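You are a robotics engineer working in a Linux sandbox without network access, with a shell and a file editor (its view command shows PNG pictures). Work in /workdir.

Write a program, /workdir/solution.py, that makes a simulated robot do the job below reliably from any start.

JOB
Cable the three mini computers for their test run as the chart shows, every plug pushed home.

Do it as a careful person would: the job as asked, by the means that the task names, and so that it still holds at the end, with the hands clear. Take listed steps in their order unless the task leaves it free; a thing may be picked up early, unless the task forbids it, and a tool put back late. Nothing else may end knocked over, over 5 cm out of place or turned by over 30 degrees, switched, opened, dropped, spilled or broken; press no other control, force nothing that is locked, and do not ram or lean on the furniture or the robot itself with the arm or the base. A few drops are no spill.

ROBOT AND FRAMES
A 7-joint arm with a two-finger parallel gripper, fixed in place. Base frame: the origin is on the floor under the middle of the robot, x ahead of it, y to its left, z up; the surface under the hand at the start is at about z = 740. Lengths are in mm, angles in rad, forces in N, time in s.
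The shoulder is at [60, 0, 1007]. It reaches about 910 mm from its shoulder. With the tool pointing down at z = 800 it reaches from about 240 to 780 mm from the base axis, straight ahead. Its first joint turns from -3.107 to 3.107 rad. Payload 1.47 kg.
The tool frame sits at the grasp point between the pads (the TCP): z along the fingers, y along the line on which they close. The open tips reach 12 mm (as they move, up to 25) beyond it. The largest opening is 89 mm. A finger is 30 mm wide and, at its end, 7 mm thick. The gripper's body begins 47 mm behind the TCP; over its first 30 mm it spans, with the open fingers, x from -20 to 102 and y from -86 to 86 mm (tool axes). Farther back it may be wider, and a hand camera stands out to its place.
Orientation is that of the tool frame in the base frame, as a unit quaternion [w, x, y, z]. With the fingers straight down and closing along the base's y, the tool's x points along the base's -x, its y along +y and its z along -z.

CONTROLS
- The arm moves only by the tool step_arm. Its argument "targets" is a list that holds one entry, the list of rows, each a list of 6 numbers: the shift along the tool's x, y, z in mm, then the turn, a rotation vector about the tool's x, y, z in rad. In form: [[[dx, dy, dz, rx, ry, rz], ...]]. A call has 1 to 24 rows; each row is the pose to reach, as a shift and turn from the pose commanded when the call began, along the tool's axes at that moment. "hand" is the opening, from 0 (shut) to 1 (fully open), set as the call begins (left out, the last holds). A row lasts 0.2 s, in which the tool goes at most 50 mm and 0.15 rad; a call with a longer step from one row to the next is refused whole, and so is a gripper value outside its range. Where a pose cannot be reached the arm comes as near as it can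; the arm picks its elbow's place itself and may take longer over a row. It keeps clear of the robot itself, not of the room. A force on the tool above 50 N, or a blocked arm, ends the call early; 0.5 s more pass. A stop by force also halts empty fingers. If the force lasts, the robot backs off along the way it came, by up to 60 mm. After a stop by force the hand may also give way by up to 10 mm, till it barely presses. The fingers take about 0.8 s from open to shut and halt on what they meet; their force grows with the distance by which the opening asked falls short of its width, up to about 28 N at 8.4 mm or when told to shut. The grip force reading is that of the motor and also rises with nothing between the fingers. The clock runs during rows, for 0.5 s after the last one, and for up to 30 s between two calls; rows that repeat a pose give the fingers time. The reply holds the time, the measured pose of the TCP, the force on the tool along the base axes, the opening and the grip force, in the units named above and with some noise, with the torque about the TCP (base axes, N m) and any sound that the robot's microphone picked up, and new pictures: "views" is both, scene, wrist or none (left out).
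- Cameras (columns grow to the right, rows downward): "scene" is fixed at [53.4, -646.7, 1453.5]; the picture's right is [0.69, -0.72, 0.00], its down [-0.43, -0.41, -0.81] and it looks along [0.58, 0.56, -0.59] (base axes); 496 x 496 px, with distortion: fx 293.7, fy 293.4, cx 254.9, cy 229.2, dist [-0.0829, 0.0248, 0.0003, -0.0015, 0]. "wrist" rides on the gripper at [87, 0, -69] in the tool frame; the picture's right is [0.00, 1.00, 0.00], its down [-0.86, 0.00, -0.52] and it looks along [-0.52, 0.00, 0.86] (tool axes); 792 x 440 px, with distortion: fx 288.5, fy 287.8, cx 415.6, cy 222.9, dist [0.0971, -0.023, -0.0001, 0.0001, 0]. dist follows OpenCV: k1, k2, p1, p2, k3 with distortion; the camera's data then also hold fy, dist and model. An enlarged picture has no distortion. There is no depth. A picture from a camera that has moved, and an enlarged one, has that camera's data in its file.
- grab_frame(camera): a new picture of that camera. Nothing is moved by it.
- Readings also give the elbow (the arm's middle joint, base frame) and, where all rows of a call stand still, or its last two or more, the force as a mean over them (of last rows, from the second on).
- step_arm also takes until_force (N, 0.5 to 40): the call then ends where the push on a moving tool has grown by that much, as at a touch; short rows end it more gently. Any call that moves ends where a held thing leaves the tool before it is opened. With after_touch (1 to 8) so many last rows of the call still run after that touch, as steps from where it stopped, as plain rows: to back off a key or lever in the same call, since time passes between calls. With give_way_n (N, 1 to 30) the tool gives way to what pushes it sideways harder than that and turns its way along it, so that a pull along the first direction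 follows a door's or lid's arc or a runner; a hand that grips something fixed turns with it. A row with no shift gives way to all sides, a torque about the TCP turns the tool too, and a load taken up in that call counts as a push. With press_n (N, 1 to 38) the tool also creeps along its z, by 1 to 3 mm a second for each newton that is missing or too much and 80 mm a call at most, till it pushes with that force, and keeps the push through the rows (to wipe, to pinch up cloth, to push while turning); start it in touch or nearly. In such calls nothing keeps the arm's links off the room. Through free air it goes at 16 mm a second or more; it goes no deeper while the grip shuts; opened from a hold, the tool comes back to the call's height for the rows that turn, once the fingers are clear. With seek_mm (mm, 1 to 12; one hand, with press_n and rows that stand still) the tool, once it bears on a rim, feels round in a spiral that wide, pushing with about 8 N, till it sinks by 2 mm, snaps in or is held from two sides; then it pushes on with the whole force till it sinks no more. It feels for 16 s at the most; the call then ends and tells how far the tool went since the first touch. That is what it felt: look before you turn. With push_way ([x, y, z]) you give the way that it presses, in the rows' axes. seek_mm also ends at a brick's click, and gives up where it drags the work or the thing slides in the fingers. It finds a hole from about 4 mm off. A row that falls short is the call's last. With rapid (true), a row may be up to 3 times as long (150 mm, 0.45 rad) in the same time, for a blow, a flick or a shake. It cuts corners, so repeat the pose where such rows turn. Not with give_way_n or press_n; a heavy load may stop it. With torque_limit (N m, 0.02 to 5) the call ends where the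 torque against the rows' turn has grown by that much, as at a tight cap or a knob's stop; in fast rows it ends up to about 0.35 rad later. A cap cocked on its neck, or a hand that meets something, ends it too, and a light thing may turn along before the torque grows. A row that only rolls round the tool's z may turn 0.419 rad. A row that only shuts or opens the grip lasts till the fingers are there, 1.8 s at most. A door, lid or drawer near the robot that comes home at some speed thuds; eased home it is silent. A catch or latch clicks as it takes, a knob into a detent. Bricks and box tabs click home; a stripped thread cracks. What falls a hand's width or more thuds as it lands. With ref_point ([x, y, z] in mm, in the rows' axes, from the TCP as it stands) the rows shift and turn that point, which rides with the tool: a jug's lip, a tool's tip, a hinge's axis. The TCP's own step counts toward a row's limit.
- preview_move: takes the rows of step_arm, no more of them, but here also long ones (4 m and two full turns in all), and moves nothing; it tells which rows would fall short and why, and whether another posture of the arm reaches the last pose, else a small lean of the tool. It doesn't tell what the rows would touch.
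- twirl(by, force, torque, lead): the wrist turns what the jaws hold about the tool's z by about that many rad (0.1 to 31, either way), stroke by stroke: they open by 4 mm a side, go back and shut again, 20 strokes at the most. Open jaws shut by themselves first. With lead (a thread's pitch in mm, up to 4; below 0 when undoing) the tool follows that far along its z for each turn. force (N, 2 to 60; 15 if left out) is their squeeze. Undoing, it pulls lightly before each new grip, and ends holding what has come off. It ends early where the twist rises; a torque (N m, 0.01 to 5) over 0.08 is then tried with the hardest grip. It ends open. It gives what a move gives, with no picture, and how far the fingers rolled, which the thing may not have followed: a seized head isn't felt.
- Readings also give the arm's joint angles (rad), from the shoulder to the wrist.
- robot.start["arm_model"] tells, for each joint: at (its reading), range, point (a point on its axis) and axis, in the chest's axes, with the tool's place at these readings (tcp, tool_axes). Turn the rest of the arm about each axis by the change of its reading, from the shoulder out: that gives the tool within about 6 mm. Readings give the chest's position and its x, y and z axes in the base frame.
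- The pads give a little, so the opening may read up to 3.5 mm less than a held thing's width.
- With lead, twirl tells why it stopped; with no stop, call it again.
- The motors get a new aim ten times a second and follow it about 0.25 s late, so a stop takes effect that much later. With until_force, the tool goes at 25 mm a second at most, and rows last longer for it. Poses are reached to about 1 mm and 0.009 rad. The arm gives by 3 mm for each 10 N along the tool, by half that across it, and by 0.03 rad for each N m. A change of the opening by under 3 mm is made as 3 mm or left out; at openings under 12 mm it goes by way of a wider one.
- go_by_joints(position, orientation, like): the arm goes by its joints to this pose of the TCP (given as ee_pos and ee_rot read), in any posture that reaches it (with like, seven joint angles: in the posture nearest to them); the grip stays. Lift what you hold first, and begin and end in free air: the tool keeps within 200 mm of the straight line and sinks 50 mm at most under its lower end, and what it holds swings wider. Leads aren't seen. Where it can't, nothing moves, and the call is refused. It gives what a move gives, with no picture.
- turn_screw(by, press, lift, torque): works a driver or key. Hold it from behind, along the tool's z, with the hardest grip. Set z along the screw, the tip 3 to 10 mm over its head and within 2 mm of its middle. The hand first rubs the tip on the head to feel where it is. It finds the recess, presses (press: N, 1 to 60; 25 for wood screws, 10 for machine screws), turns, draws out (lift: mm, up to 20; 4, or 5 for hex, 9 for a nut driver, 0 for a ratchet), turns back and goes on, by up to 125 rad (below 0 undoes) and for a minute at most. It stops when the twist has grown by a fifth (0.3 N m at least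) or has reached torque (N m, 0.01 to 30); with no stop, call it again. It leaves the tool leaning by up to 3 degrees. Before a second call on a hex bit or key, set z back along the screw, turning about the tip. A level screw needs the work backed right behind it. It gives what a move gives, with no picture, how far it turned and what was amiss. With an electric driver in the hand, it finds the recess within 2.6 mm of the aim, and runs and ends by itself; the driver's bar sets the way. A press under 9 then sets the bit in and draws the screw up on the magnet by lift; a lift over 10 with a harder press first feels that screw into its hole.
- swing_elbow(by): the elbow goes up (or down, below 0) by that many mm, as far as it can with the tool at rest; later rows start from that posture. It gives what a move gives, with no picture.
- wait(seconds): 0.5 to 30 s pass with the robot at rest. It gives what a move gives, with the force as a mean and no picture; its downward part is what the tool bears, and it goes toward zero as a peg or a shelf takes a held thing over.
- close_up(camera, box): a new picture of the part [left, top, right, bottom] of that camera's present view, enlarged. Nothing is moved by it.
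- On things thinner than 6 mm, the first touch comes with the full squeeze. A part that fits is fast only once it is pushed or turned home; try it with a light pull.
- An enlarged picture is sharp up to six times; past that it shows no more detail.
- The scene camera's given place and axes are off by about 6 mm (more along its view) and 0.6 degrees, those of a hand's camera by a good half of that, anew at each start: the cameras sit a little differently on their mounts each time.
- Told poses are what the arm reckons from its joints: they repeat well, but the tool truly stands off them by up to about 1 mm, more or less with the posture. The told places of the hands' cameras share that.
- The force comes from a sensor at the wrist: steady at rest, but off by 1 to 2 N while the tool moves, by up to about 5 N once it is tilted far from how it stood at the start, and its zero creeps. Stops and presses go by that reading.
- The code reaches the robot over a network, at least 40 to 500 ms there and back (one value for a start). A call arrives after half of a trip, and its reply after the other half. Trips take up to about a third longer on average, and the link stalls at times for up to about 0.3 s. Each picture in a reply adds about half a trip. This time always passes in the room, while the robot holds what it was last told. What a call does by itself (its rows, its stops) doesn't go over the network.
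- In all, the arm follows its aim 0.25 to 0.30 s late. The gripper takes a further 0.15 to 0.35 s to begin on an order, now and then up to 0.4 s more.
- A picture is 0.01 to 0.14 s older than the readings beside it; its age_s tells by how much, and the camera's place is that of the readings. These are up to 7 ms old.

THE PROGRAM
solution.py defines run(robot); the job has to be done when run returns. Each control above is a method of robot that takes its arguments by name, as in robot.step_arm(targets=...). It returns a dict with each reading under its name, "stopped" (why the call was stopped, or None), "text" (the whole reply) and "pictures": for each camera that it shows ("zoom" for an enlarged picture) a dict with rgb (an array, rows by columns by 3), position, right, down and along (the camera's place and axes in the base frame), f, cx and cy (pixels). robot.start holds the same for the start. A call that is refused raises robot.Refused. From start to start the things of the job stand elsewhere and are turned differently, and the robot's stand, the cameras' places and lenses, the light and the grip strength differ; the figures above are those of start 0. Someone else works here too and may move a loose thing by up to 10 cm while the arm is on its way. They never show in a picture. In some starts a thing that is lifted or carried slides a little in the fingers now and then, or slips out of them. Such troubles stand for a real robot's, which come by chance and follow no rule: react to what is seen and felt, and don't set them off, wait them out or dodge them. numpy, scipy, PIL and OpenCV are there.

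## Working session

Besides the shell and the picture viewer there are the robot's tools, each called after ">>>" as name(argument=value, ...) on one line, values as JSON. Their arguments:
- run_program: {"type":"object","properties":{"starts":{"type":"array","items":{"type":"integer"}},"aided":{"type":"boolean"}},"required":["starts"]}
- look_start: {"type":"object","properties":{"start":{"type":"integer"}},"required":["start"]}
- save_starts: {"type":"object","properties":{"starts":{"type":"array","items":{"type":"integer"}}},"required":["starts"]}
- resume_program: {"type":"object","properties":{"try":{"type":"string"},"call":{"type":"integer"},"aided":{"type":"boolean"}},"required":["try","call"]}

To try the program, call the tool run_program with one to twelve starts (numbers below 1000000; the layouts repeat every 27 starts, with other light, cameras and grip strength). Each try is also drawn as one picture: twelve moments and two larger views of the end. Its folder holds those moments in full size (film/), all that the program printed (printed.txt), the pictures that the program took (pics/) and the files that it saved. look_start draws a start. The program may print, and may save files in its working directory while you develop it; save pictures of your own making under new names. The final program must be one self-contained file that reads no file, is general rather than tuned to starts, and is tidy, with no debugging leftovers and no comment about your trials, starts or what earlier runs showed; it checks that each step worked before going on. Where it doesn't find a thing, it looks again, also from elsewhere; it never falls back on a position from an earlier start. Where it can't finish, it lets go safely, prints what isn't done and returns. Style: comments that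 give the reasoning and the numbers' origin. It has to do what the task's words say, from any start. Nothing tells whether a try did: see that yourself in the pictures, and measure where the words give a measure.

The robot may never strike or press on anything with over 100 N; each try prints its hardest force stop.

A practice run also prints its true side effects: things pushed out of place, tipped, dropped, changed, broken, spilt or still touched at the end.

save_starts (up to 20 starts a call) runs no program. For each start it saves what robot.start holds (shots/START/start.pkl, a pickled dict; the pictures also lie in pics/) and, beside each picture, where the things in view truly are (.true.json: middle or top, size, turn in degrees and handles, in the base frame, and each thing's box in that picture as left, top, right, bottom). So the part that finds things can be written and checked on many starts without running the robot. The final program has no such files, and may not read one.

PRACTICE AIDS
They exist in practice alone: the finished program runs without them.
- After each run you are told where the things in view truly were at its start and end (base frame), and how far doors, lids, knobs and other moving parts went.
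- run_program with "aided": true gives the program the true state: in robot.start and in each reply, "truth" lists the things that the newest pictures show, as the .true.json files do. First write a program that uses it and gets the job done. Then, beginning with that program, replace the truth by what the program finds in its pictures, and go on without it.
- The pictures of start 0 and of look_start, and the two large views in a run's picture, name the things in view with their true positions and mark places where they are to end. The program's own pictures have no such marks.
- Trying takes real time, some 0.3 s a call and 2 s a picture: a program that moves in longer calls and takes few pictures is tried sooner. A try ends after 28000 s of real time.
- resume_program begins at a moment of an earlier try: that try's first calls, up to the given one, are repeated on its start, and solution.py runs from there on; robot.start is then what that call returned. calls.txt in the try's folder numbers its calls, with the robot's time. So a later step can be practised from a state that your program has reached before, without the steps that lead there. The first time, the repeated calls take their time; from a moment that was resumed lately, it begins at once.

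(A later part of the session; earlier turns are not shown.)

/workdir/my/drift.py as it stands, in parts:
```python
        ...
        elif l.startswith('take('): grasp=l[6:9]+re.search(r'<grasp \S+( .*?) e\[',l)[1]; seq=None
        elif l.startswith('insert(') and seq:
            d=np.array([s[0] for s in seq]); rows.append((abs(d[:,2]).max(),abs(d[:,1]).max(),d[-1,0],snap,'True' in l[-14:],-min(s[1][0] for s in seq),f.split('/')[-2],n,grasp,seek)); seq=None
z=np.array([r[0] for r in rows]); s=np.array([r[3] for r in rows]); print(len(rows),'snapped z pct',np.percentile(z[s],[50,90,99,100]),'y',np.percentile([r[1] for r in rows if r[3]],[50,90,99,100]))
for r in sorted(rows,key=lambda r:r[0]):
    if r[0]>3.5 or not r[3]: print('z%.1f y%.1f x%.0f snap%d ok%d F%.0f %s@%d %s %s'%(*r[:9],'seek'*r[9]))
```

```bash
cd /workdir/my; ls ../runs | tail -12; grep -v "^      #" ../runs/041_start131/trace.txt | grep -v "^is_buried\|^push_home\|^enter\|^take_stock\|^start_afresh.*False" | cut -c1-230 | sed -n 1,200p | grep -n "yellow\|GREEN VIDEO\|pull_out\|area" | head -60
```

```text
040_start131
040_start132
040_start133
040_start134
040_start136
041_start131
041_start136
041_start150
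041_start154
041_start158
041_start163
041_start173
17:survey_all() -> (scene, (Lead(<yellow [576.3 412.2 746.3] y52 p0 r-0 s0.73 > <yellow [595.  395.9 747.9] y35 p-4 r4 s0.74 > n87), Lead(<green [602.3 167.1 746.8] y10 p0 r-0 s0.93 > <green [609.7 125.7 746.8] y9 p0 r-0 s0.93 > n79)
32:survey_all() -> (scene, (Lead(<yellow [575.9 412.2 746.3] y52 p0 r-0 s0.75 > <yellow [594.5 395.8 748.4] y35 p-4 r3 s0.77 > n87), Lead(<blue [527.8 102.9 746.8] y26 p0 r-0 s0.92 > <blue [546.7  65.1 746.8] y26 p0 r-0 s0.87 > n78),
47:survey_all() -> (scene, (Lead(<yellow [576.2 412.4 746.3] y52 p0 r-0 s0.78 > <yellow [594.9 395.9 748.3] y35 p-4 r3 s0.74 > n87), Lead(<black [ 493.7 -234.4  746.3] y-5 p0 r0 s0.91 > <black [ 490.2 -276.4  746.3] y-5 p0 r0 s0.96 >
48:choose() -> (MONITOR VIDEO-GREEN VIDEO, Lead(<yellow [576.2 412.4 746.3] y52 p0 r-0 s0.78 > <yellow [594.9 395.9 748.3] y35 p-4 r3 s0.74 > n87)) [0.0s]
49:best_option(MONITOR VIDEO-GREEN VIDEO, Lead(<yellow [575.8 412.7 746.3] y53 p0 r-0 s0.74 > <yellow [595.9 395.9 746.3] y37 p-0 r-0 s0.73 > n87), scene) -> (11.34, <yellow [575.8 412.7 746.3] y53 p0 r-0 s0.74 >, MONITOR VIDEO, 0, <
50:take(<yellow [453.2 268.1 743.3] y44 p0 r0 s0.00 >, <grasp c-0.8 b0 (10, 10) t0.08  e[0. 0.]>) -> (<yellow [453.2 268.1 743.3] y44 p0 r0 s0.00 >, [ 0.   0.  24.4], 0.08, False) [0.0s]
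51:pull_out(MONITOR VIDEO-GREEN VIDEO, Lead(<yellow [517.8 428.8 746.3] y53 p0 r-0 s0.74 > <yellow [595.9 395.9 746.3] y37 p-0 r-0 s0.73 > n87), <yellow [517.8 428.8 746.3] y53 p0 r-0 s0.74 >, scene) -> True [0.9s]
52:choose() -> (MONITOR VIDEO-GREEN VIDEO, Lead(<yellow [517.8 428.8 746.3] y53 p0 r-0 s0.74 > <yellow [595.9 395.9 746.3] y37 p-0 r-0 s0.73 > n87)) [0.0s]
53:best_option(MONITOR VIDEO-GREEN VIDEO, Lead(<yellow [553.1 376.7 746.3] y54 p0 r-0 s0.76 > <yellow [578.7 365.3 748.4] y27 p-8 r3 s0.76 > n86), scene) -> (9.06, <yellow [553.1 376.7 746.3] y54 p0 r-0 s0.76 >, MONITOR VIDEO, 0, <gr
54:take(<yellow [436.6 248.7 748.3] y52 p0 r0 s0.00 >, <grasp c0.3 b0 (10, 10) t0.08  e[0. 0.]>) -> (<yellow [436.6 248.7 748.3] y52 p0 r0 s0.00 >, [-0.  0. 19.], 0.08, False) [0.0s]
55:pull_out(MONITOR VIDEO-GREEN VIDEO, Lead(<yellow [494.5 391.6 746.3] y54 p0 r-0 s0.76 > <yellow [578.7 365.3 748.4] y27 p-8 r3 s0.76 > n86), <yellow [494.5 391.6 746.3] y54 p0 r-0 s0.76 >, scene) -> True [0.7s]
56:choose() -> (MONITOR VIDEO-GREEN VIDEO, Lead(<yellow [494.5 391.6 746.3] y54 p0 r-0 s0.76 > <yellow [578.7 365.3 748.4] y27 p-8 r3 s0.76 > n86)) [0.0s]
57:best_option(MONITOR VIDEO-GREEN VIDEO, Lead(<yellow [536.5 357.9 746.3] y52 p0 r-0 s0.76 > <yellow [542.8 330.4 746.3] y9 p-0 r0 s0.63 > n86), scene) -> (12.26, <yellow [536.5 357.9 746.3] y52 p0 r-0 s0.76 >, MONITOR VIDEO, 0, <gr
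58:take(<yellow [536.6 357.6 746.3] y52 p-0 r-0 s0.74 >, <grasp c10.0 b14 (6, 2) t0.32 shallowFLIP e[-36.   0.]>) -> None [0.0s]
59:pick((12.26, <yellow [536.6 357.6 746.3] y52 p-0 r-0 s0.74 >, MONITOR VIDEO, 0, <grasp c10.0 b14 (6, 2) t0.32 shallowFLIP e[-36.   0.]>), scene) -> None [0.2s]
74:survey_all() -> (scene, (Lead(<yellow [538.7 358.6 746.3] y52 p0 r0 s0.76 > <yellow [546.7 331.5 746.3] y6 p-0 r-0 s0.68 > n87), Lead(<black [ 493.7 -234.5  746.3] y-5 p0 r-0 s0.94 > <black [ 490.2 -276.4  746.3] y-5 p0 r-0 s0.96 
89:survey_all() -> (scene, (Lead(<yellow [538.8 358.7 746.3] y52 p0 r-0 s0.77 > <yellow [546.7 331.4 746.3] y6 p-0 r-0 s0.67 > n87), Lead(<black [ 493.8 -234.5  746.3] y-5 p0 r-0 s0.95 > <black [ 490.3 -276.5  746.3] y-5 p0 r-0 s0.96
100:pull_out(BLUE 12V-HUB C, Lead(<black [ 506.4 -169.8  746.3] y26 p0 r-0 s0.76 > <black [ 665.  -236.5  787.3] y-0 p-0 r0 s0.90 HUB C> n79), <black [ 506.4 -169.8  746.3] y26 p0 r-0 s0.76 >, scene) -> True [0.7s]
109:choose() -> (MONITOR VIDEO-GREEN VIDEO, Lead(<yellow [538.8 358.7 746.3] y52 p0 r-0 s0.77 > <yellow [546.7 331.4 746.3] y6 p-0 r-0 s0.67 > n87)) [0.0s]
110:best_option(MONITOR VIDEO-GREEN VIDEO, Lead(<yellow [538.5 358.7 746.3] y52 p-0 r-0 s0.81 > <yellow [546.6 331.2 746.3] y7 p-0 r-0 s0.68 > n86), scene) -> (11.40, <yellow [538.5 358.7 746.3] y52 p-0 r-0 s0.81 >, MONITOR VIDEO, 0, 
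111:take(<yellow [404.8 248.9 749.3] y35 p0 r0 s0.00 >, <grasp c-1.0 b0 (10, 10) t0.08  e[0. 0.]>) -> (<yellow [404.8 248.9 749.3] y35 p0 r0 s0.00 >, [-0.7 -0.  17.4], 0.07, False) [0.0s]
112:pull_out(MONITOR VIDEO-GREEN VIDEO, Lead(<yellow [480.8 375.7 746.3] y52 p-0 r-0 s0.81 > <yellow [546.6 331.2 746.3] y7 p-0 r-0 s0.68 > n86), <yellow [480.8 375.7 746.3] y52 p-0 r-0 s0.81 >, scene) -> True [0.6s]
113:survey_all() -> (scene, (Lead(<yellow [509.2 337.7 746.3] y60 p-0 r-0 s0.75 > <yellow [513.5 305.3 750.1] y2 p-3 r-16 s0.70 > n87))) [4.1s]
114:choose() -> (MONITOR VIDEO-GREEN VIDEO, Lead(<yellow [509.2 337.7 746.3] y60 p-0 r-0 s0.75 > <yellow [513.5 305.3 750.1] y2 p-3 r-16 s0.70 > n87)) [0.0s]
115:best_option(MONITOR VIDEO-GREEN VIDEO, Lead(<yellow [509.1 337.8 746.3] y60 p0 r-0 s0.84 > <yellow [513.6 305.8 750.4] y2 p-2 r-21 s0.72 > n87), scene) -> (9.28, <yellow [509.1 337.8 746.3] y60 p0 r-0 s0.84 >, MONITOR VIDEO, 0, <g
116:take(<yellow [338.3 281.7 743.3] y-3 p-0 r0 s0.00 >, <grasp c-1.0 b0 (10, 10) t0.08  e[0. 0.]>) -> (<yellow [338.3 281.7 743.3] y-3 p-0 r0 s0.00 >, [ 0.2  0.  23.2], 0.09, False) [0.0s]
117:pull_out(MONITOR VIDEO-GREEN VIDEO, Lead(<yellow [469.7 330.5 746.3] y60 p0 r-0 s0.84 > <yellow [474.2 298.4 750.4] y2 p-2 r-21 s0.72 > n87), <yellow [469.7 330.5 746.3] y60 p0 r-0 s0.84 >, scene) -> True [0.7s]
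118:choose() -> (MONITOR VIDEO-GREEN VIDEO, Lead(<yellow [469.7 330.5 746.3] y60 p0 r-0 s0.84 > <yellow [474.2 298.4 750.4] y2 p-2 r-21 s0.72 > n87)) [0.0s]
119:best_option(MONITOR VIDEO-GREEN VIDEO, Lead(<yellow [508.9 301.5 746.3] y10 p0 r-0 s0.73 > <yellow [502.  273.3 748.8] y13 p1 r-14 s0.88 > n87), scene) -> (7.66, <yellow [502.  273.3 748.8] y13 p1 r-14 s0.88 >, GREEN VIDEO, -1, <g
120:take(<yellow [502.1 273.2 748.4] y13 p0 r-14 s0.88 >, <grasp c4.3 b18 (5, 5) t0.08 shallow e[-17. -17.]>) -> (<yellow [502.1 273.2 748.4] y13 p0 r-14 s0.88 >, [-18.2   0.   26.8], 0.08, False) [0.0s]
121:pick((7.66, <yellow [502.1 273.2 748.4] y13 p0 r-14 s0.88 >, GREEN VIDEO, -1, <grasp c4.3 b18 (5, 5) t0.08 shallow e[-17. -17.]>), scene) -> (<yellow [502.1 273.2 748.4] y13 p0 r-14 s0.88 >, [-18.2   0.   26.8], 0.08, False) [0.2s
126:insert((<yellow [502.1 273.2 748.4] y13 p0 r-14 s0.88 >, [-18.2   0.   26.8], 0.08, False), GREEN VIDEO) -> False [0.1s]
127:area [  -0.86 -301.13  465.2 ]
128:put_down((<yellow [439.3 177.5 746.3] y-0 p0 r-0 s0.88 >, [-18.2   0.   26.8], 0.08, False), [439.4 176.9 746.3], -1) -> None [0.0s]
129:choose() -> (MONITOR VIDEO-GREEN VIDEO, Lead(<yellow [508.9 301.5 746.3] y10 p0 r-0 s0.73 > <yellow [439.3 177.5 746.3] y-0 p0 r-0 s0.88 > n87)) [0.0s]
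130:best_option(MONITOR VIDEO-GREEN VIDEO, Lead(<yellow [487.5 312.  746.3] y80 p0 r0 s0.64 > <yellow [616.2 189.4 757.8] y145 p-11 r-18 s0.79 SIDE> n2), scene) -> (9.94, <yellow [616.2 189.4 757.8] y145 p-11 r-18 s0.79 SIDE>, GREEN V
131:pull_out(MONITOR VIDEO-GREEN VIDEO, Lead(<yellow [487.5 312.  746.3] y80 p0 r0 s0.64 > <yellow [616.2 189.4 757.8] y145 p-11 r-18 s0.79 SIDE> n2), <yellow [616.2 189.4 757.8] y145 p-11 r-18 s0.79 SIDE>, scene) -> False [0.7s]
132:take(<yellow [615.9 189.8 757.2] y141 p-19 r-21 s0.87 SIDE>, <grasp c4.2 b10 (2.5, 2.5) t0.08  e[-8.  8.]>) -> (<yellow [615.9 189.8 757.2] y141 p-19 r-21 s0.87 SIDE>, [-9.9 -0.  21.4], 0.08, False) [0.0s]
133:pick((9.94, <yellow [615.9 189.8 757.2] y141 p-19 r-21 s0.87 SIDE>, GREEN VIDEO, 1, <grasp c4.2 b10 (2.5, 2.5) t0.08  e[-8.  8.]>), scene) -> (<yellow [615.9 189.8 757.2] y141 p-19 r-21 s0.87 SIDE>, [-9.9 -0.  21.4], 0.08, False) 
134:insert((<yellow [615.9 189.8 757.2] y141 p-19 r-21 s0.87 SIDE>, [-9.9 -0.  21.4], 0.08, False), GREEN VIDEO) -> False [0.0s]
135:area [0. 0. 0.]
136:tipping_pose((<yellow [615.9 189.8 757.2] y141 p-19 r-0 s0.87 SIDE>, [-9.9 -0.  21.4], 0.08, False), [499.4  95.2 746.3], 1) -> ([487.8  79.7 776.9], [[-1.   0.   0.1]
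139:put_down((<yellow [500.   94.1 750.8] y141 p-19 r-0 s0.87 SIDE>, [-9.9 -0.  21.4], 0.08, False), [499.4  95.2 746.3], 1) -> None [0.0s]
140:survey_all() -> (scene, (Lead(<yellow [500.7 322.8 746.3] y31 p0 r-0 s0.87 > <yellow [473.3 112.5 751.7] y58 p1 r-18 s0.80 SIDE> n2))) [3.0s]
141:choose() -> (MONITOR VIDEO-GREEN VIDEO, Lead(<yellow [500.7 322.8 746.3] y31 p0 r-0 s0.87 > <yellow [473.3 112.5 751.7] y58 p1 r-18 s0.80 SIDE> n2)) [0.0s]
142:best_option(MONITOR VIDEO-GREEN VIDEO, Lead(<yellow [500.6 322.9 746.3] y32 p0 r-0 s0.80 > <yellow [473.  113.  752.1] y59 p2 r-16 s0.59 SIDE> n2), scene) -> (8.30, <yellow [473.  113.  752.1] y59 p2 r-16 s0.59 SIDE>, GREEN VIDEO,
143:take(<yellow [433.7  81.6 748.1] y-13 p-0 r0 s0.00 >, <grasp c-0.9 b0 (10, 10) t0.08  e[0. 0.]>) -> (<yellow [433.7  81.6 748.1] y-13 p-0 r0 s0.00 >, [ 0.4  0.  19.1], 0.08, False) [0.0s]
144:pull_out(MONITOR VIDEO-GREEN VIDEO, Lead(<yellow [500.6 322.9 746.3] y32 p0 r-0 s0.80 > <yellow [509.8  65.1 752.1] y59 p2 r-16 s0.59 SIDE> n2), <yellow [509.8  65.1 752.1] y59 p2 r-16 s0.59 SIDE>, scene) -> True [0.8s]
145:survey_all() -> (scene, (Lead(<yellow [499.5 325.3 746.3] y50 p0 r-0 s0.88 > <yellow [520.5  48.9 751.6] y35 p1 r-23 s0.84 SIDE> n2))) [3.3s]
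146:choose() -> (MONITOR VIDEO-GREEN VIDEO, Lead(<yellow [499.5 325.3 746.3] y50 p0 r-0 s0.88 > <yellow [520.5  48.9 751.6] y35 p1 r-23 s0.84 SIDE> n2)) [0.0s]
147:best_option(MONITOR VIDEO-GREEN VIDEO, Lead(<yellow [499.2 325.5 746.3] y49 p0 r-0 s0.84 > <yellow [520.   49.9 752.4] y38 p3 r-14 s0.72 SIDE> n2), scene) -> (8.28, <yellow [520.   49.9 752.4] y38 p3 r-14 s0.72 SIDE>, GREEN VIDEO,
148:take(<yellow [520.5  49.2 752. ] y35 p2 r-24 s0.96 SIDE>, <grasp c2.5 b21 (5, 5) t0.08  e[0. 0.]>) -> (<yellow [520.5  49.2 752. ] y35 p2 r-24 s0.96 SIDE>, [-20.6   0.   20.7], 0.08, False) [0.0s]
149:pick((8.28, <yellow [520.5  49.2 752. ] y35 p2 r-24 s0.96 SIDE>, GREEN VIDEO, 1, <grasp c2.5 b21 (5, 5) t0.08  e[0. 0.]>), scene) -> (<yellow [520.5  49.2 752. ] y35 p2 r-24 s0.96 SIDE>, [-20.6   0.   20.7], 0.08, False) [0.2s]
150:insert((<yellow [520.5  49.2 752. ] y35 p2 r-24 s0.96 SIDE>, [-20.6   0.   20.7], 0.08, False), GREEN VIDEO) -> False [0.0s]
151:area [0. 0. 0.]
152:tipping_pose((<yellow [520.5  49.2 752. ] y36 p2 r0 s0.96 SIDE>, [-20.6   0.   20.7], 0.08, False), [479.4 -24.  746.3], 1) -> ([457.2 -38.4 775.9], [[-1.   0.   0.1]
155:put_down((<yellow [479.8 -24.2 750.8] y36 p2 r0 s0.96 SIDE>, [-20.6   0.   20.7], 0.08, False), [479.4 -24.  746.3], 1) -> None [0.0s]
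156:survey_all() -> (scene, (Lead(<yellow [485.  320.2 746.3] y74 p-0 r0 s0.87 > <yellow [477.9 -18.5 750.8] y10 p0 r-0 s0.90 SIDE> n2))) [3.5s]
157:choose() -> (MONITOR VIDEO-GREEN VIDEO, Lead(<yellow [485.  320.2 746.3] y74 p-0 r0 s0.87 > <yellow [477.9 -18.5 750.8] y10 p0 r-0 s0.90 SIDE> n2)) [0.0s]
158:best_option(MONITOR VIDEO-GREEN VIDEO, Lead(<yellow [485.  320.6 746.3] y75 p0 r-0 s0.90 > <yellow [478.4 -18.  750.8] y11 p0 r-0 s0.96 SIDE> n2), scene) -> (6.19, <yellow [478.4 -18.  750.8] y11 p0 r-0 s0.96 SIDE>, GREEN VIDEO, -
```

```bash
cd /workdir/my; ls ../runs/041_start131/top_* | head -30 | xargs -n1 basename | tr '\n' ' '; python3 st.py 041_start131 0 330 | cut -c1-200; cat tops.py; sed -n 1,60p src/a_head.py
```

```text
top_027.png top_033.png top_057.png top_093.png top_101.png top_1020.png top_1028.png top_1055.png top_1063.png top_1069.png top_1075.png top_125.png top_157.png top_165.png top_188.png top_221.png top_229.png top_246.png top_265.png top_282.png top_309.png top_347.png top_355.png top_380.png top_414.png top_422.png top_446.png top_461.png top_494.png top_519.png 27 ALL 7 leads
27 == NETWORK 1-RED NET
33 near <red [545 275 746] y-6 s0> <red [554 236 746] y-4 s0> n78
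33   opt  (0.89, <red [545 275 746] y-6 s0>, NETWORK 1, -1, <grasp c0 b6 (5, 5) t0 e[0 0]>)
38   take <red [545 275 746] y-6 s0>, <grasp c0 b6 (5, 5) t0 e[0 0]> 
49   insert  True
51 == NETWORK 1-RED NET
57 near <NETWORK 1> <red [608 204 746] y-38 s0> n78
57   opt  (0.71, <red [608 204 746] y-38 s0>, RED NET, -1, <grasp c0 b6 (5, 5) t0 e[0 0]>)
62   take <red [609 204 746] y-38 s0>, <grasp c0 b6 (5, 5) t0 e[0 0]> 
77   insert  True
93 ALL 6 leads
93 == NETWORK 2-GREEN NET
101 near <green [602 166 746] y9 s0> <green [609 125 746] y9 s0> n79
101   opt  (0.98, <green [602 166 746] y9 s0>, NETWORK 2, -1, <grasp c0 b6 (5, 5) t0 e[0 0]>)
106   take <green [602 166 746] y10 s0>, <grasp c0 b6 (5, 5) t0 e[0 0]> 
117   insert  True
119 == NETWORK 2-GREEN NET
125 near <NETWORK 2> <green [613 132 746] y-39 s0> n79
125   opt  (0.54, <green [613 132 746] y-39 s0>, GREEN NET, -1, <grasp c0 b6 (5, 5) t0 e[0 0]>)
130   take <green [613 132 746] y-39 s0>, <grasp c0 b6 (5, 5) t0 e[0 0]> 
141   insert  True
157 ALL 5 leads
157 == NETWORK 3-BLUE NET
165 near <blue [528 103 746] y26 s0> <blue [546 65 746] y26 s0> n78
165   opt  (1.28, <blue [528 103 746] y26 s0>, NETWORK 3, -1, <grasp c0 b6 (5, 5) t0 e[0 0]>)
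170   take <blue [528 102 746] y26 s0>, <grasp c0 b6 (5, 5) t0 e[0 0]> 
180   insert  True
182 == NETWORK 3-BLUE NET
188 near <NETWORK 3> <blue [579 70 746] y-58 s0> n78
188   opt  (1.11, <blue [579 70 746] y-58 s0>, BLUE NET, -1, <grasp c0 b6 (5, 5) t0 e[0 0]>)
193   take <blue [579 70 746] y-58 s0>, <grasp c0 b6 (5, 5) t0 e[0 0]> 
205   insert  True
221 ALL 4 leads
221 == MONITOR VIDEO-GREEN VIDEO
229 near <yellow [575 412 746] y53 s0> <yellow [595 395 746] y37 s0> n87
229   opt  (11.34, <yellow [575 412 746] y53 s0>, MONITOR VIDEO, 0, <grasp c9 b21 (5, 5) t0 shallowFLIP e[-36 0]>)
234   take <yellow [453 268 743] y44 s0>, <grasp c-0 b0 (10, 10) t0 e[0 0]> 
238   pull_out  True
238 == MONITOR VIDEO-GREEN VIDEO
246 near <yellow [553 376 746] y54 s0> <yellow [578 365 748] y27 s0> n86
246   opt  (9.06, <yellow [553 376 746] y54 s0>, MONITOR VIDEO, 0, <grasp c6 b18 (5, 5) t0 shallowFLIP e[-36 0]>)
253   take <yellow [436 248 748] y52 s0>, <grasp c0 b0 (10, 10) t0 e[0 0]> 
257   pull_out  True
257 == MONITOR VIDEO-GREEN VIDEO
265 near <yellow [536 357 746] y52 s0> <yellow [542 330 746] y9 s0> n86
265   opt  (12.26, <yellow [536 357 746] y52 s0>, MONITOR VIDEO, 0, <grasp c10 b14 (6, 2) t0 shallowFLIP e[-36 0]>)
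274   take <yellow [536 357 746] y52 s0>, <grasp c10 b14 (6, 2) t0 shallowFLIP e[-36 0]> FAIL
274 == RED 12V-HUB A
282 near <black [525 -3 746] y15 s0> <black [536 -43 746] y15 s0> n79 <black [504 -89 746] y20 s0> <black [518 -128 746] y20 s0> n78 <black [493 -233 746] y-5 s0> <black [490 -275 746] y-5 s0> n78
282   opt  (3.07, <black [536 -43 746] y15 s0>, HUB A, 1, <grasp c0 b6 (5, 5) t0 e[0 0]>)
289   take <black [536 -43 746] y15 s0>, <grasp c0 b6 (5, 5) t0 e[0 0]> 
301   insert  True
303 == RED 12V-HUB A
309 near <black [536 1 746] y59 s0> <HUB A> n79 <black [493 -234 746] y-5 s0> <black [490 -275 746] y-5 s0> n2 <black [503 -89 746] y20 s0> <black [518 -128 746] y20 s0> n78
309   opt  (3.14, <black [536 1 746] y59 s0>, RED 12V, 0, <grasp c0 b6 (5, 5) t0 FLIP e[0 0]>)
316   take <black [536 1 746] y59 s0>, <grasp c0 b6 (5, 5) t0 FLIP e[0 0]> 
329   insert  True
# tops.py RUN n n n ... : top views side by side (3 per row)
import cv2,numpy as np,sys,glob
d=glob.glob('/workdir/runs/'+sys.argv[1]+'*')[0]
ims=[cv2.imread(f'{d}/top_{int(n):03d}.png') for n in sys.argv[2:]]
ims=[cv2.resize(i,(600,int(600*i.shape[0]/i.shape[1])),interpolation=cv2.INTER_AREA) for i in ims]
h=max(i.shape[0] for i in ims); ims=[np.pad(i,((0,h-i.shape[0]),(0,0),(0,0))) for i in ims]
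while len(ims)%3: ims.append(ims[0]*0)
cv2.imwrite('w.png',np.vstack([np.hstack(ims[k:k+3]) for k in range(0,len(ims),3)]))
"""Cable three mini computers as their test chart shows.

All lengths are in mm and all places in the robot's base frame.  The sockets
face the robot along -x; "left" is +y.
"""
import contextlib
import itertools
import re
from collections import Counter, defaultdict, namedtuple

import cv2
import numpy as np
from scipy import ndimage
from scipy.optimize import least_squares
from scipy.spatial import cKDTree
from scipy.spatial.transform import Rotation

# ---------------------------------------------------------------- the equipment

# Catalogue sizes: body width and height, nose length, half size of the socket's mouth.
Kind = namedtuple("Kind", "width height nose mouth")
NET = Kind(15.0, 13.0, 12.0, (6.5, 4.6))
VIDEO = Kind(21.0, 12.0, 8.0, (7.7, 2.9))
POWER = Kind(12.0, 12.0, 8.0, (3.4, 3.4))
BODY = 28.0          # length of every plug's body
BOOT = 12.0          # the tapered sleeve behind the body
CORD_RADIUS = 2.25

# Pixel classes.  A lead is known by its colour.
UNKNOWN, BENCH, YELLOW, RED, GREEN, BLUE, BLACK = range(7)
COLOURS = (YELLOW, RED, GREEN, BLUE, BLACK)
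KIND = {YELLOW: VIDEO, RED: NET, GREEN: NET, BLUE: NET, BLACK: POWER}
CORD_LENGTH = {YELLOW: 430.0, RED: 390.0, GREEN: 390.0, BLUE: 390.0, BLACK: 390.0}   # boot to boot

# The boxes on the rail: their middles, measured along the rail from the green
# computer, and their sockets from left to right.
COMPUTER = (("NET", NET), ("VIDEO", VIDEO), ("12V", POWER))
BOXES = {
    "MONITOR": (367.3, (("VIDEO", VIDEO),)),
    "NETWORK": (254.3, (("1", NET), ("2", NET), ("3", NET))),
    "RED": (127.1, COMPUTER),
    "GREEN": (0.0, COMPUTER),
    "BLUE": (-127.1, COMPUTER),
    "HUB": (-258.1, (("A", POWER), ("B", POWER), ("C", POWER))),
}
PITCH = 36.0         # from socket to socket within a box
SOCKET_HEIGHT = 47.0  # above the bench
BOX_BOTTOM, BOX_TOP = -22.0, 27.0   # from the sockets' height

Socket = namedtuple("Socket", "box along kind")
SOCKETS = {f"{box} {label}": Socket(box, middle + PITCH * ((len(row) - 1) / 2 - i), kind)
           for box, (middle, row) in BOXES.items() for i, (label, kind) in enumerate(row)}

# The chart on the wall, each line with its left socket first.
Link = namedtuple("Link", "colour left right")
CHART = (
    Link(YELLOW, "MONITOR VIDEO", "GREEN VIDEO"),
    Link(RED, "NETWORK 1", "RED NET"),
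    Link(GREEN, "NETWORK 2", "GREEN NET"),
    Link(BLUE, "NETWORK 3", "BLUE NET"),
```

```bash
cd /workdir/my; python3 tops.py 041_start131 33 229 246 265 519 $(ls ../runs/041_start131/top_* | sed 's/.*top_//; s/.png//' | sort -n | awk '$1>519' | sed -n 3p)
```

```text
(no output)
```

View /workdir/my/w.png

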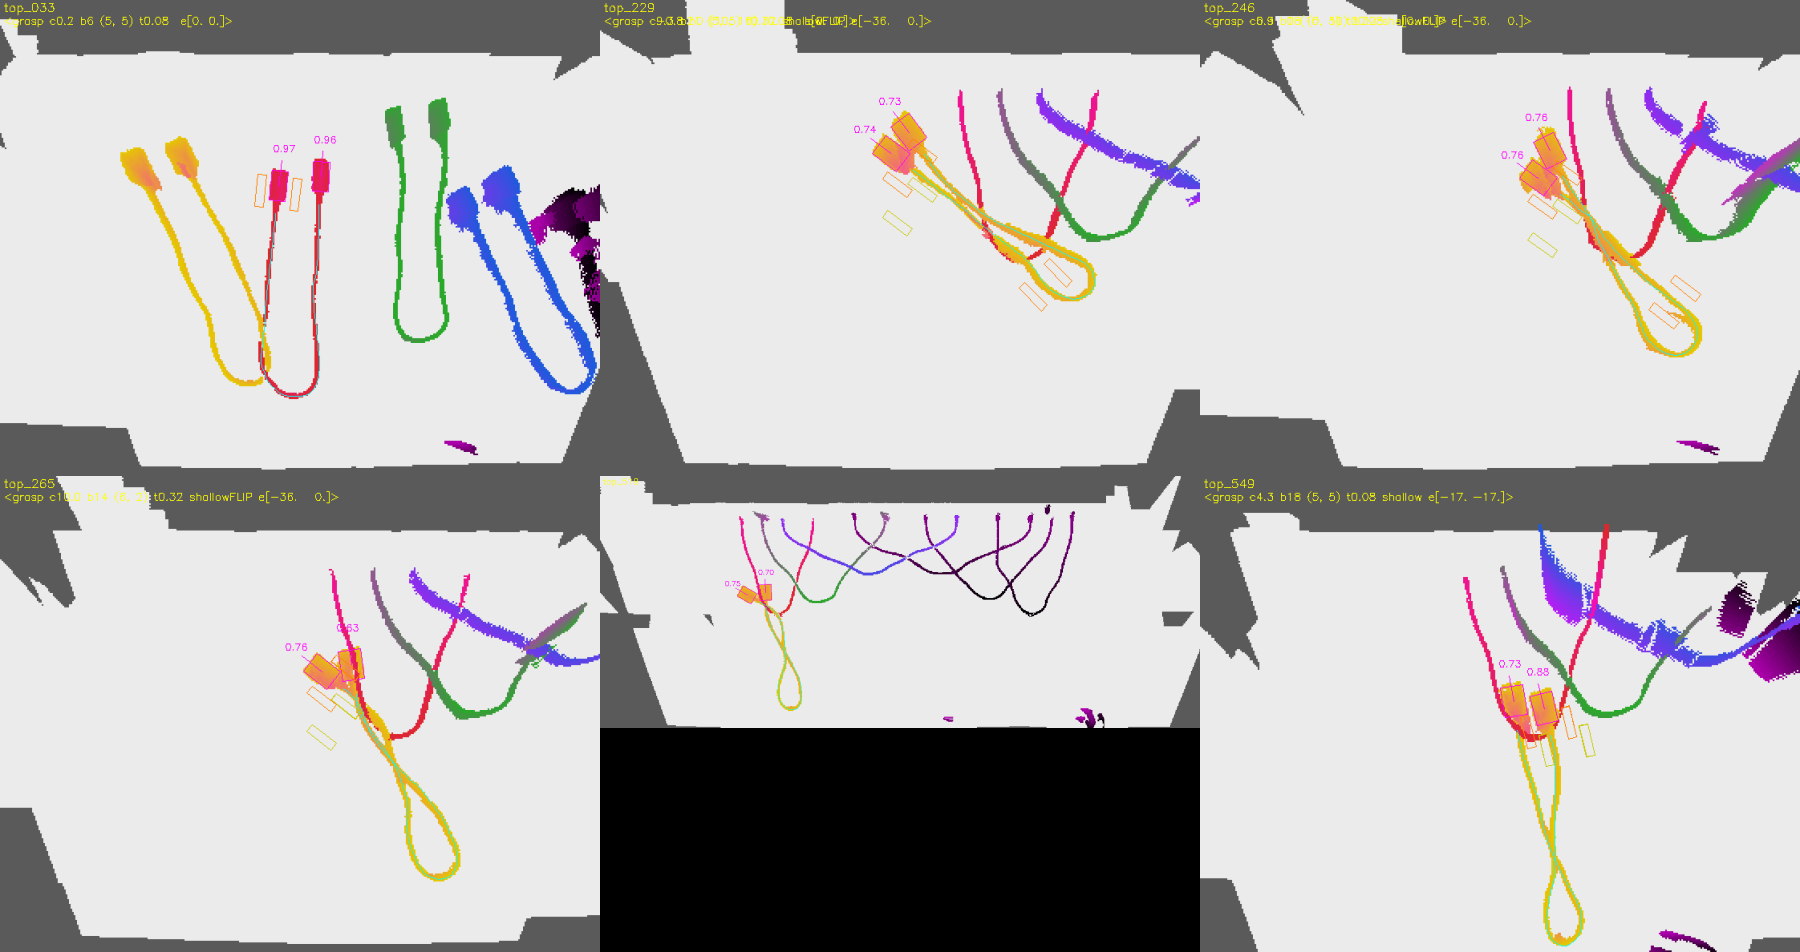

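```bash
cd /workdir/runs; for s in 041_start136:313 041_start163:319 035_start109:311 032_start81:203; do d=${s%:*}; n=${s#*:}; echo "== $s"; awk -v n=$n '/^ +#/{k=substr($1,2)+0} k>=n-1 && k<=n+24' $d/trace.txt | sed 's/ j .*REACH/ REACH/; s/ j [-0-9.]* [-0-9.]*//; s/^ *//; s/ step//' | cut -c1-130 | head -26; done
```

```text
== 041_start136:313
#312 845s {'until_force': 5.0} [573.8, 57.3, 811.5] F [0.3, -0.6, 0.6] op 20.8  
#313 847s {'until_force': 3.5} [580.2, 57.7, 811.2] F [-0.6, -0.3, 0.8] op 20.8  stopped in row 7: the force on the tool changed b
#314 848s {} [581.1, 57.6, 811.7] F [-6.5, -1.0, 0.7] op 20.8  
#315 850s {} [583.1, 57.8, 812.1] F [-12.3, 0.3, 0.7] op 20.8  
#316 851s {} [583.4, 57.9, 812.4] F [-15.0, -0.6, 0.7] op 20.8  
#317 853s {} [583.2, 59.0, 811.9] F [-1.0, -6.0, -2.0] op 20.8  
#318 855s {} [583.0, 58.6, 811.5] F [0.7, -2.2, 1.3] op 20.8  
is_caught([ 0.3 -0.6  0.6]) -> True [0.0s]
enter([584.4  57.7 812.2], [[-0.9 -0.   0.4]
[-0.   1.   0. ]
[-0.4  0.  -0.9]], [1. 0. 0.], [ 0.3 -0.6  0.6]) -> True [0.0s]
#319 856s {} [583.2, 58.3, 812.2] F [-9.2, -1.8, 2.9] op 20.8  
#320 858s {} [584.2, 58.3, 813.0] F [-15.7, -0.8, 2.2] op 20.8  
#321 860s {} [585.2, 57.9, 814.6] F [-21.1, -0.1, 2.2] op 20.8  
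#322 861s {} [587.1, 58.0, 817.2] F [-27.7, -1.3, 3.7] op 20.8  
#323 863s {} [589.4, 58.1, 818.5] F [-31.0, 1.2, -0.7] op 21.1  
#324 864s {} [605.8, 57.3, 831.0] F [-13.0, -0.4, 7.8] op 21.1  
#325 866s {} [613.4, 57.1, 838.4] F [-9.1, 0.1, 5.0] op 20.8  
#326 868s {} [617.7, 57.1, 841.5] F [-7.4, 0.7, 1.2] op 20.8  
#327 869s {} [622.7, 57.3, 844.0] F [-7.1, 0.0, 0.6] op 20.8  
#328 871s {} [626.8, 57.0, 845.8] F [-6.4, 0.1, -1.1] op 20.8  
#329 872s {} [630.1, 57.2, 846.7] F [-7.5, 0.8, -1.1] op 20.8  
#330 874s {} [630.6, 57.3, 846.7] F [-13.9, -0.3, 0.9] op 20.8  
#331 875s {} [633.0, 57.2, 846.8] F [-15.5, -0.8, -0.6] op 20.8  
#332 876s {} [641.0, 56.7, 853.0] F [-11.9, -0.1, 3.9] op 20.8  
push_home([1. 0. 0.], [ 0.3 -0.6  0.6]) -> False [0.0s]
== 041_start163:319
#318 786s {'until_force': 5.0} [574.0, 57.9, 812.9] F [0.6, 0.3, 0.1] op 20.7  
#319 788s {'until_force': 3.5} [580.6, 58.0, 812.9] F [0.3, 0.3, -0.3] op 20.7  stopped in row 7: the force on the tool changed by
#320 789s {} [581.6, 58.2, 813.4] F [-6.5, 0.4, 0.1] op 20.7  
#321 790s {} [582.7, 58.3, 813.5] F [-11.5, 1.3, 0.2] op 20.7  
#322 792s {} [584.0, 58.7, 814.3] F [-13.5, 0.8, 0.1] op 20.7  
#323 793s {} [583.8, 59.7, 813.8] F [-1.4, -4.9, -1.0] op 20.7  
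#324 794s {} [583.8, 59.2, 813.6] F [-0.4, -2.3, -0.4] op 20.7  
is_caught([0.6 0.3 0.1]) -> True [0.0s]
enter([583.4  58.  813. ], [[-0.9 -0.   0.4]
[-0.   1.   0. ]
[-0.4  0.  -0.9]], [1. 0. 0.], [0.6 0.3 0.1]) -> True [0.0s]
#325 796s {} [584.0, 58.8, 813.9] F [-10.0, -0.2, 3.0] op 20.7  
#326 797s {} [585.4, 58.6, 815.3] F [-15.8, 0.1, 1.8] op 20.7  
#327 799s {} [586.6, 58.6, 817.7] F [-21.9, -0.1, 2.2] op 20.7  
#328 800s {} [603.2, 54.6, 826.7] F [0.5, -0.1, -0.3] op 0.0  stopped in row 4: the held thing left the tool; the commande
push_home([1. 0. 0.], [0.6 0.3 0.1]) -> False [0.0s]
insert((<yellow [597.  400.1 746.2] y5 p0 r-0 s0.83 >, [-12.   -0.   31.9], 0.40, False), GREEN VIDEO) -> True [0.1s]
#329 801s {'hand': 0.33} [603.2, 54.9, 826.8] F [0.6, -0.2, -0.3] op 28.9  
#330 803s {'until_force': 5.0} [597.2, 54.5, 859.7] F [0.8, -0.2, -0.2] op 28.9  
#331 806s {'hand': 1.0} [379.7, 54.4, 999.0] F [0.5, 0.1, -0.3] op 88.3  
#332 807s go_b {} [380.0, 80.4, 999.8] F [-0.2, -0.1, -0.4] op 88.3  
#333 809s {'hand': 0.31} [573.2, 57.5, 860.3] F [-0.1, 0.1, -0.1] op 28.3  
#334 812s {'until_force': 5.0} [573.7, 58.0, 809.9] F [0.2, 0.3, 0.4] op 28.9  
#335 812s {'until_force': 5.0} [573.6, 58.0, 808.9] F [0.0, 0.2, 0.1] op 28.9  
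#336 814s {'hand': 0.1} [573.7, 58.1, 809.1] F [-0.1, 0.6, 0.1] op 9.7  
#337 815s {'until_force': 3.5} [576.3, 58.2, 809.0] F [-1.2, 0.1, -0.4] op 9.1  stopped in row 5: the force on the tool changed by
== 035_start109:311
#310 776s {'until_force': 5.0} [575.4, 58.4, 812.5] F [1.2, 0.3, -0.7] op 21.2  
#311 778s {'until_force': 3.5} [580.5, 58.7, 812.6] F [0.9, 0.8, -0.5] op 21.2  stopped in row 6: the force on the tool changed by
#312 780s {} [581.2, 58.6, 812.8] F [-7.3, 1.2, 0.6] op 21.2  
#313 781s {} [583.2, 59.7, 813.4] F [-11.8, 0.9, -0.1] op 21.2  
#314 783s {} [582.9, 60.9, 813.4] F [1.0, -3.8, -3.3] op 21.2  
#315 784s {} [582.2, 60.8, 813.3] F [0.4, -2.6, -1.0] op 21.2  
#316 785s {} [582.1, 60.3, 813.0] F [-0.2, 1.3, 1.3] op 21.2  
is_caught([ 1.2  0.3 -0.7]) -> True [0.0s]
enter([585.8  58.1 812.6], [[-0.9  0.   0.4]
[ 0.   1.  -0. ]
[-0.4  0.  -0.9]], [ 1. -0. -0.], [ 1.2  0.3 -0.7]) -> True [0.0s]
#317 787s {} [582.7, 60.4, 813.8] F [-7.2, 0.8, 0.2] op 21.2  
#318 788s {} [584.3, 60.3, 814.7] F [-12.6, 0.8, 0.5] op 21.2  
#319 790s {} [585.4, 60.4, 815.3] F [-20.0, 0.6, 1.7] op 21.2  
#320 791s {} [588.9, 59.9, 819.1] F [-23.4, 0.7, 2.0] op 21.2  
#321 792s {} [589.6, 60.0, 819.7] F [-29.5, -0.4, -0.7] op 21.2  
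#322 794s {} [591.1, 59.8, 820.1] F [-32.9, 1.0, -1.0] op 21.2  
#323 795s {} [606.6, 58.4, 829.9] F [-13.9, 1.0, 1.9] op 21.2  
#324 796s {} [606.9, 58.4, 830.2] F [-19.4, 1.2, -3.3] op 21.2  
#325 798s {} [607.0, 58.4, 830.4] F [-29.6, -0.3, 1.5] op 21.2  
#326 799s {} [607.1, 58.6, 830.8] F [-35.3, -0.2, 1.3] op 21.2  
#327 800s {} [607.2, 58.6, 830.9] F [-33.7, 0.1, -0.4] op 21.2  
#328 801s {} [607.3, 58.6, 831.0] F [-34.6, 0.9, 0.6] op 21.2  
#329 803s {} [607.4, 58.6, 831.2] F [-35.7, -0.4, 1.8] op 21.2  
push_home([ 1. -0. -0.], [ 1.2  0.3 -0.7]) -> False [0.0s]
#330 805s {} [606.8, 58.5, 831.1] F [-17.1, 1.3, -6.1] op 21.2  
== 032_start81:203
#202 608s {'until_force': 5.0} [628.5, 274.7, 813.1] F [0.0, 0.6, 1.0] op 21.3  
#203 611s {'until_force': 3.5} [638.0, 274.8, 813.0] F [-0.3, 0.7, 1.0] op 21.3  stopped in row 9: the force on the tool changed b
#204 613s {} [639.0, 274.5, 813.6] F [-7.1, 1.4, -0.2] op 21.3  
#205 615s {} [640.2, 274.6, 813.8] F [-12.9, 2.2, 1.2] op 21.3  
#206 616s {} [641.2, 274.8, 814.4] F [-13.7, 2.0, -0.4] op 21.3  
#207 619s {} [640.9, 276.0, 813.2] F [-1.7, -5.5, 0.9] op 21.3  
#208 621s {} [640.8, 275.5, 813.3] F [-0.6, -2.1, 0.8] op 21.3  
is_caught([0.  0.6 1. ]) -> True [0.0s]
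enter([638.2 274.4 813.1], [[-0.9  0.   0.4]
[ 0.   1.  -0. ]
[-0.4  0.  -0.9]], [ 1. -0. -0.], [0.  0.6 1. ]) -> True [0.0s]
#209 623s {} [641.0, 275.1, 813.7] F [-9.0, -0.6, 2.7] op 21.3  
#210 625s {} [642.4, 274.7, 814.3] F [-15.9, 1.1, 0.6] op 21.3  
#211 627s {} [643.6, 274.6, 815.2] F [-23.2, 0.8, 2.4] op 20.8  
#212 628s {} [649.8, 273.8, 820.0] F [-19.4, 3.1, 1.3] op 21.3  
#213 630s {} [654.1, 273.5, 821.6] F [-20.6, 2.7, -0.7] op 21.3  
#214 632s {} [656.9, 273.5, 822.4] F [-24.2, 2.5, 0.5] op 21.3  
#215 634s {} [657.1, 273.6, 822.5] F [-30.4, 1.0, 0.3] op 21.3  
#216 636s {} [657.3, 273.7, 822.7] F [-38.0, 1.8, 1.2] op 21.3  
push_home([ 1. -0. -0.], [0.  0.6 1. ]) -> False [0.0s]
#217 639s {} [655.9, 274.1, 821.8] F [-7.1, -1.4, 1.9] op 21.3  
#218 641s {} [655.6, 274.1, 821.5] F [-1.3, 1.7, 0.4] op 21.3  
#219 642s {} [655.5, 274.6, 821.4] F [1.1, -6.4, 0.2] op 21.3  
#220 644s {} [655.5, 274.4, 821.1] F [-1.1, -0.3, 2.6] op 21.3  
is_caught([0.  0.6 1. ]) -> True [0.0s]
insert((<yellow [497.5 309.2 746.4] y-56 p0 r0 s0.88 >, [-8.6 -0.  30.4], 0.40, False), MONITOR VIDEO) -> True [0.1s]
```

```bash
cd /workdir/my; sed "s/l.startswith('insert(')/l.startswith('press_again(')/; s/if r\[0\]>3.5 or not r\[3\]: print/if 1: print/; s/grasp,seek)); seq=None/l[12:24],seek)); seq=None/" drift.py > drift2.py; python3 drift2.py 03 04 | cut -c1-100
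```

```text
42 snapped z pct [2.4   3.78  8.172 9.9  ] y [0.9   1.56  2.408 2.6  ]
z0.7 y1.9 x1 snap0 ok0 F37 041_start154@651 BLUE 12V) -> 
z0.9 y1.4 x3 snap1 ok0 F19 035_start102@169 GREEN NET) - 
z1.0 y0.2 x4 snap1 ok0 F15 038_start355@119 NETWORK 3) - 
z1.1 y0.9 x3 snap1 ok0 F12 035_start247@473 BLUE 12V) -> 
z1.2 y0.2 x2 snap1 ok0 F12 036_start247@298 RED 12V) ->  
z1.4 y0.1 x3 snap1 ok0 F10 035_start156@559 GREEN VIDEO) 
z1.4 y0.2 x3 snap1 ok0 F10 037_start274@353 NETWORK 2) - 
z1.5 y0.8 x2 snap1 ok0 F13 032_start166@555 HUB A) -> No 
z1.5 y1.6 x4 snap1 ok0 F19 033_start97@442 HUB B) -> No 
z1.5 y1.0 x5 snap1 ok0 F15 035_start274@182 NETWORK 2) - 
z1.6 y1.2 x4 snap1 ok0 F16 033_start91@341 HUB A) -> No 
z1.6 y0.6 x6 snap1 ok0 F17 038_start301@572 GREEN NET) - 
z1.8 y0.9 x0 snap0 ok0 F37 035_start123@359 NETWORK 3) - 
z1.8 y0.8 x3 snap1 ok0 F12 035_start156@285 BLUE NET) -> 
z1.8 y0.9 x5 snap1 ok0 F14 037_start274@64 BLUE NET) -> 
z1.9 y0.3 x2 snap0 ok0 F37 033_start193@186 NETWORK 2) - 
z1.9 y0.2 x0 snap0 ok0 F37 035_start127@674 RED NET) ->  
z1.9 y0.2 x5 snap1 ok0 F16 038_start328@98 NETWORK 3) - 
z2.0 y0.5 x0 snap0 ok0 F38 035_start102@265 BLUE NET) -> 
z2.1 y0.4 x0 snap0 ok0 F43 038_start355@67 BLUE NET) -> 
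z2.3 y0.1 x4 snap1 ok0 F17 033_start88@290 NETWORK 3) - 
z2.4 y2.0 x6 snap1 ok0 F13 033_start90@128 NETWORK 2) - 
z2.4 y0.4 x3 snap0 ok0 F34 035_start127@99 GREEN NET) - 
z2.4 y0.5 x5 snap1 ok0 F14 036_start274@68 BLUE NET) -> 
z2.4 y0.5 x6 snap1 ok0 F14 038_start301@92 NETWORK 3) - 
z2.5 y1.0 x3 snap1 ok0 F20 032_start166@312 NETWORK 3) - 
z2.6 y1.2 x5 snap1 ok0 F15 036_start220@172 NETWORK 3) - 
z2.6 y0.4 x5 snap1 ok0 F14 037_start220@67 BLUE NET) -> 
z2.7 y1.3 x4 snap1 ok0 F9 041_start158@337 GREEN VIDEO) 
z2.8 y0.5 x6 snap1 ok0 F25 038_start301@403 RED 12V) ->  
z3.0 y0.9 x4 snap1 ok0 F20 032_start77@378 MONITOR VIDE 
z3.0 y1.1 x6 snap1 ok0 F23 033_start193@471 RED 12V) ->  
z3.1 y1.6 x7 snap1 ok0 F25 032_start79@810 HUB A) -> No 
z3.3 y1.4 x5 snap1 ok0 F23 032_start81@231 MONITOR VIDE 
z3.5 y0.5 x7 snap1 ok0 F18 037_start220@628 RED NET) ->  
z3.6 y10.9 x4 snap0 ok0 F37 036_start247@520 NETWORK 2) - 
z3.7 y0.2 x5 snap1 ok0 F17 031_start92@161 GREEN 12V) - 
z3.8 y0.7 x5 snap1 ok0 F15 037_start220@113 NETWORK 3) - 
z4.0 y0.2 x4 snap0 ok0 F35 041_start163@337 GREEN VIDEO) 
z4.3 y1.1 x6 snap1 ok0 F34 041_start158@278 MONITOR VIDE 
z4.5 y0.9 x9 snap1 ok0 F15 032_start78@297 RED NET) ->  
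z9.9 y2.6 x17 snap1 ok0 F36 036_start247@160 NETWORK 3) - 
```

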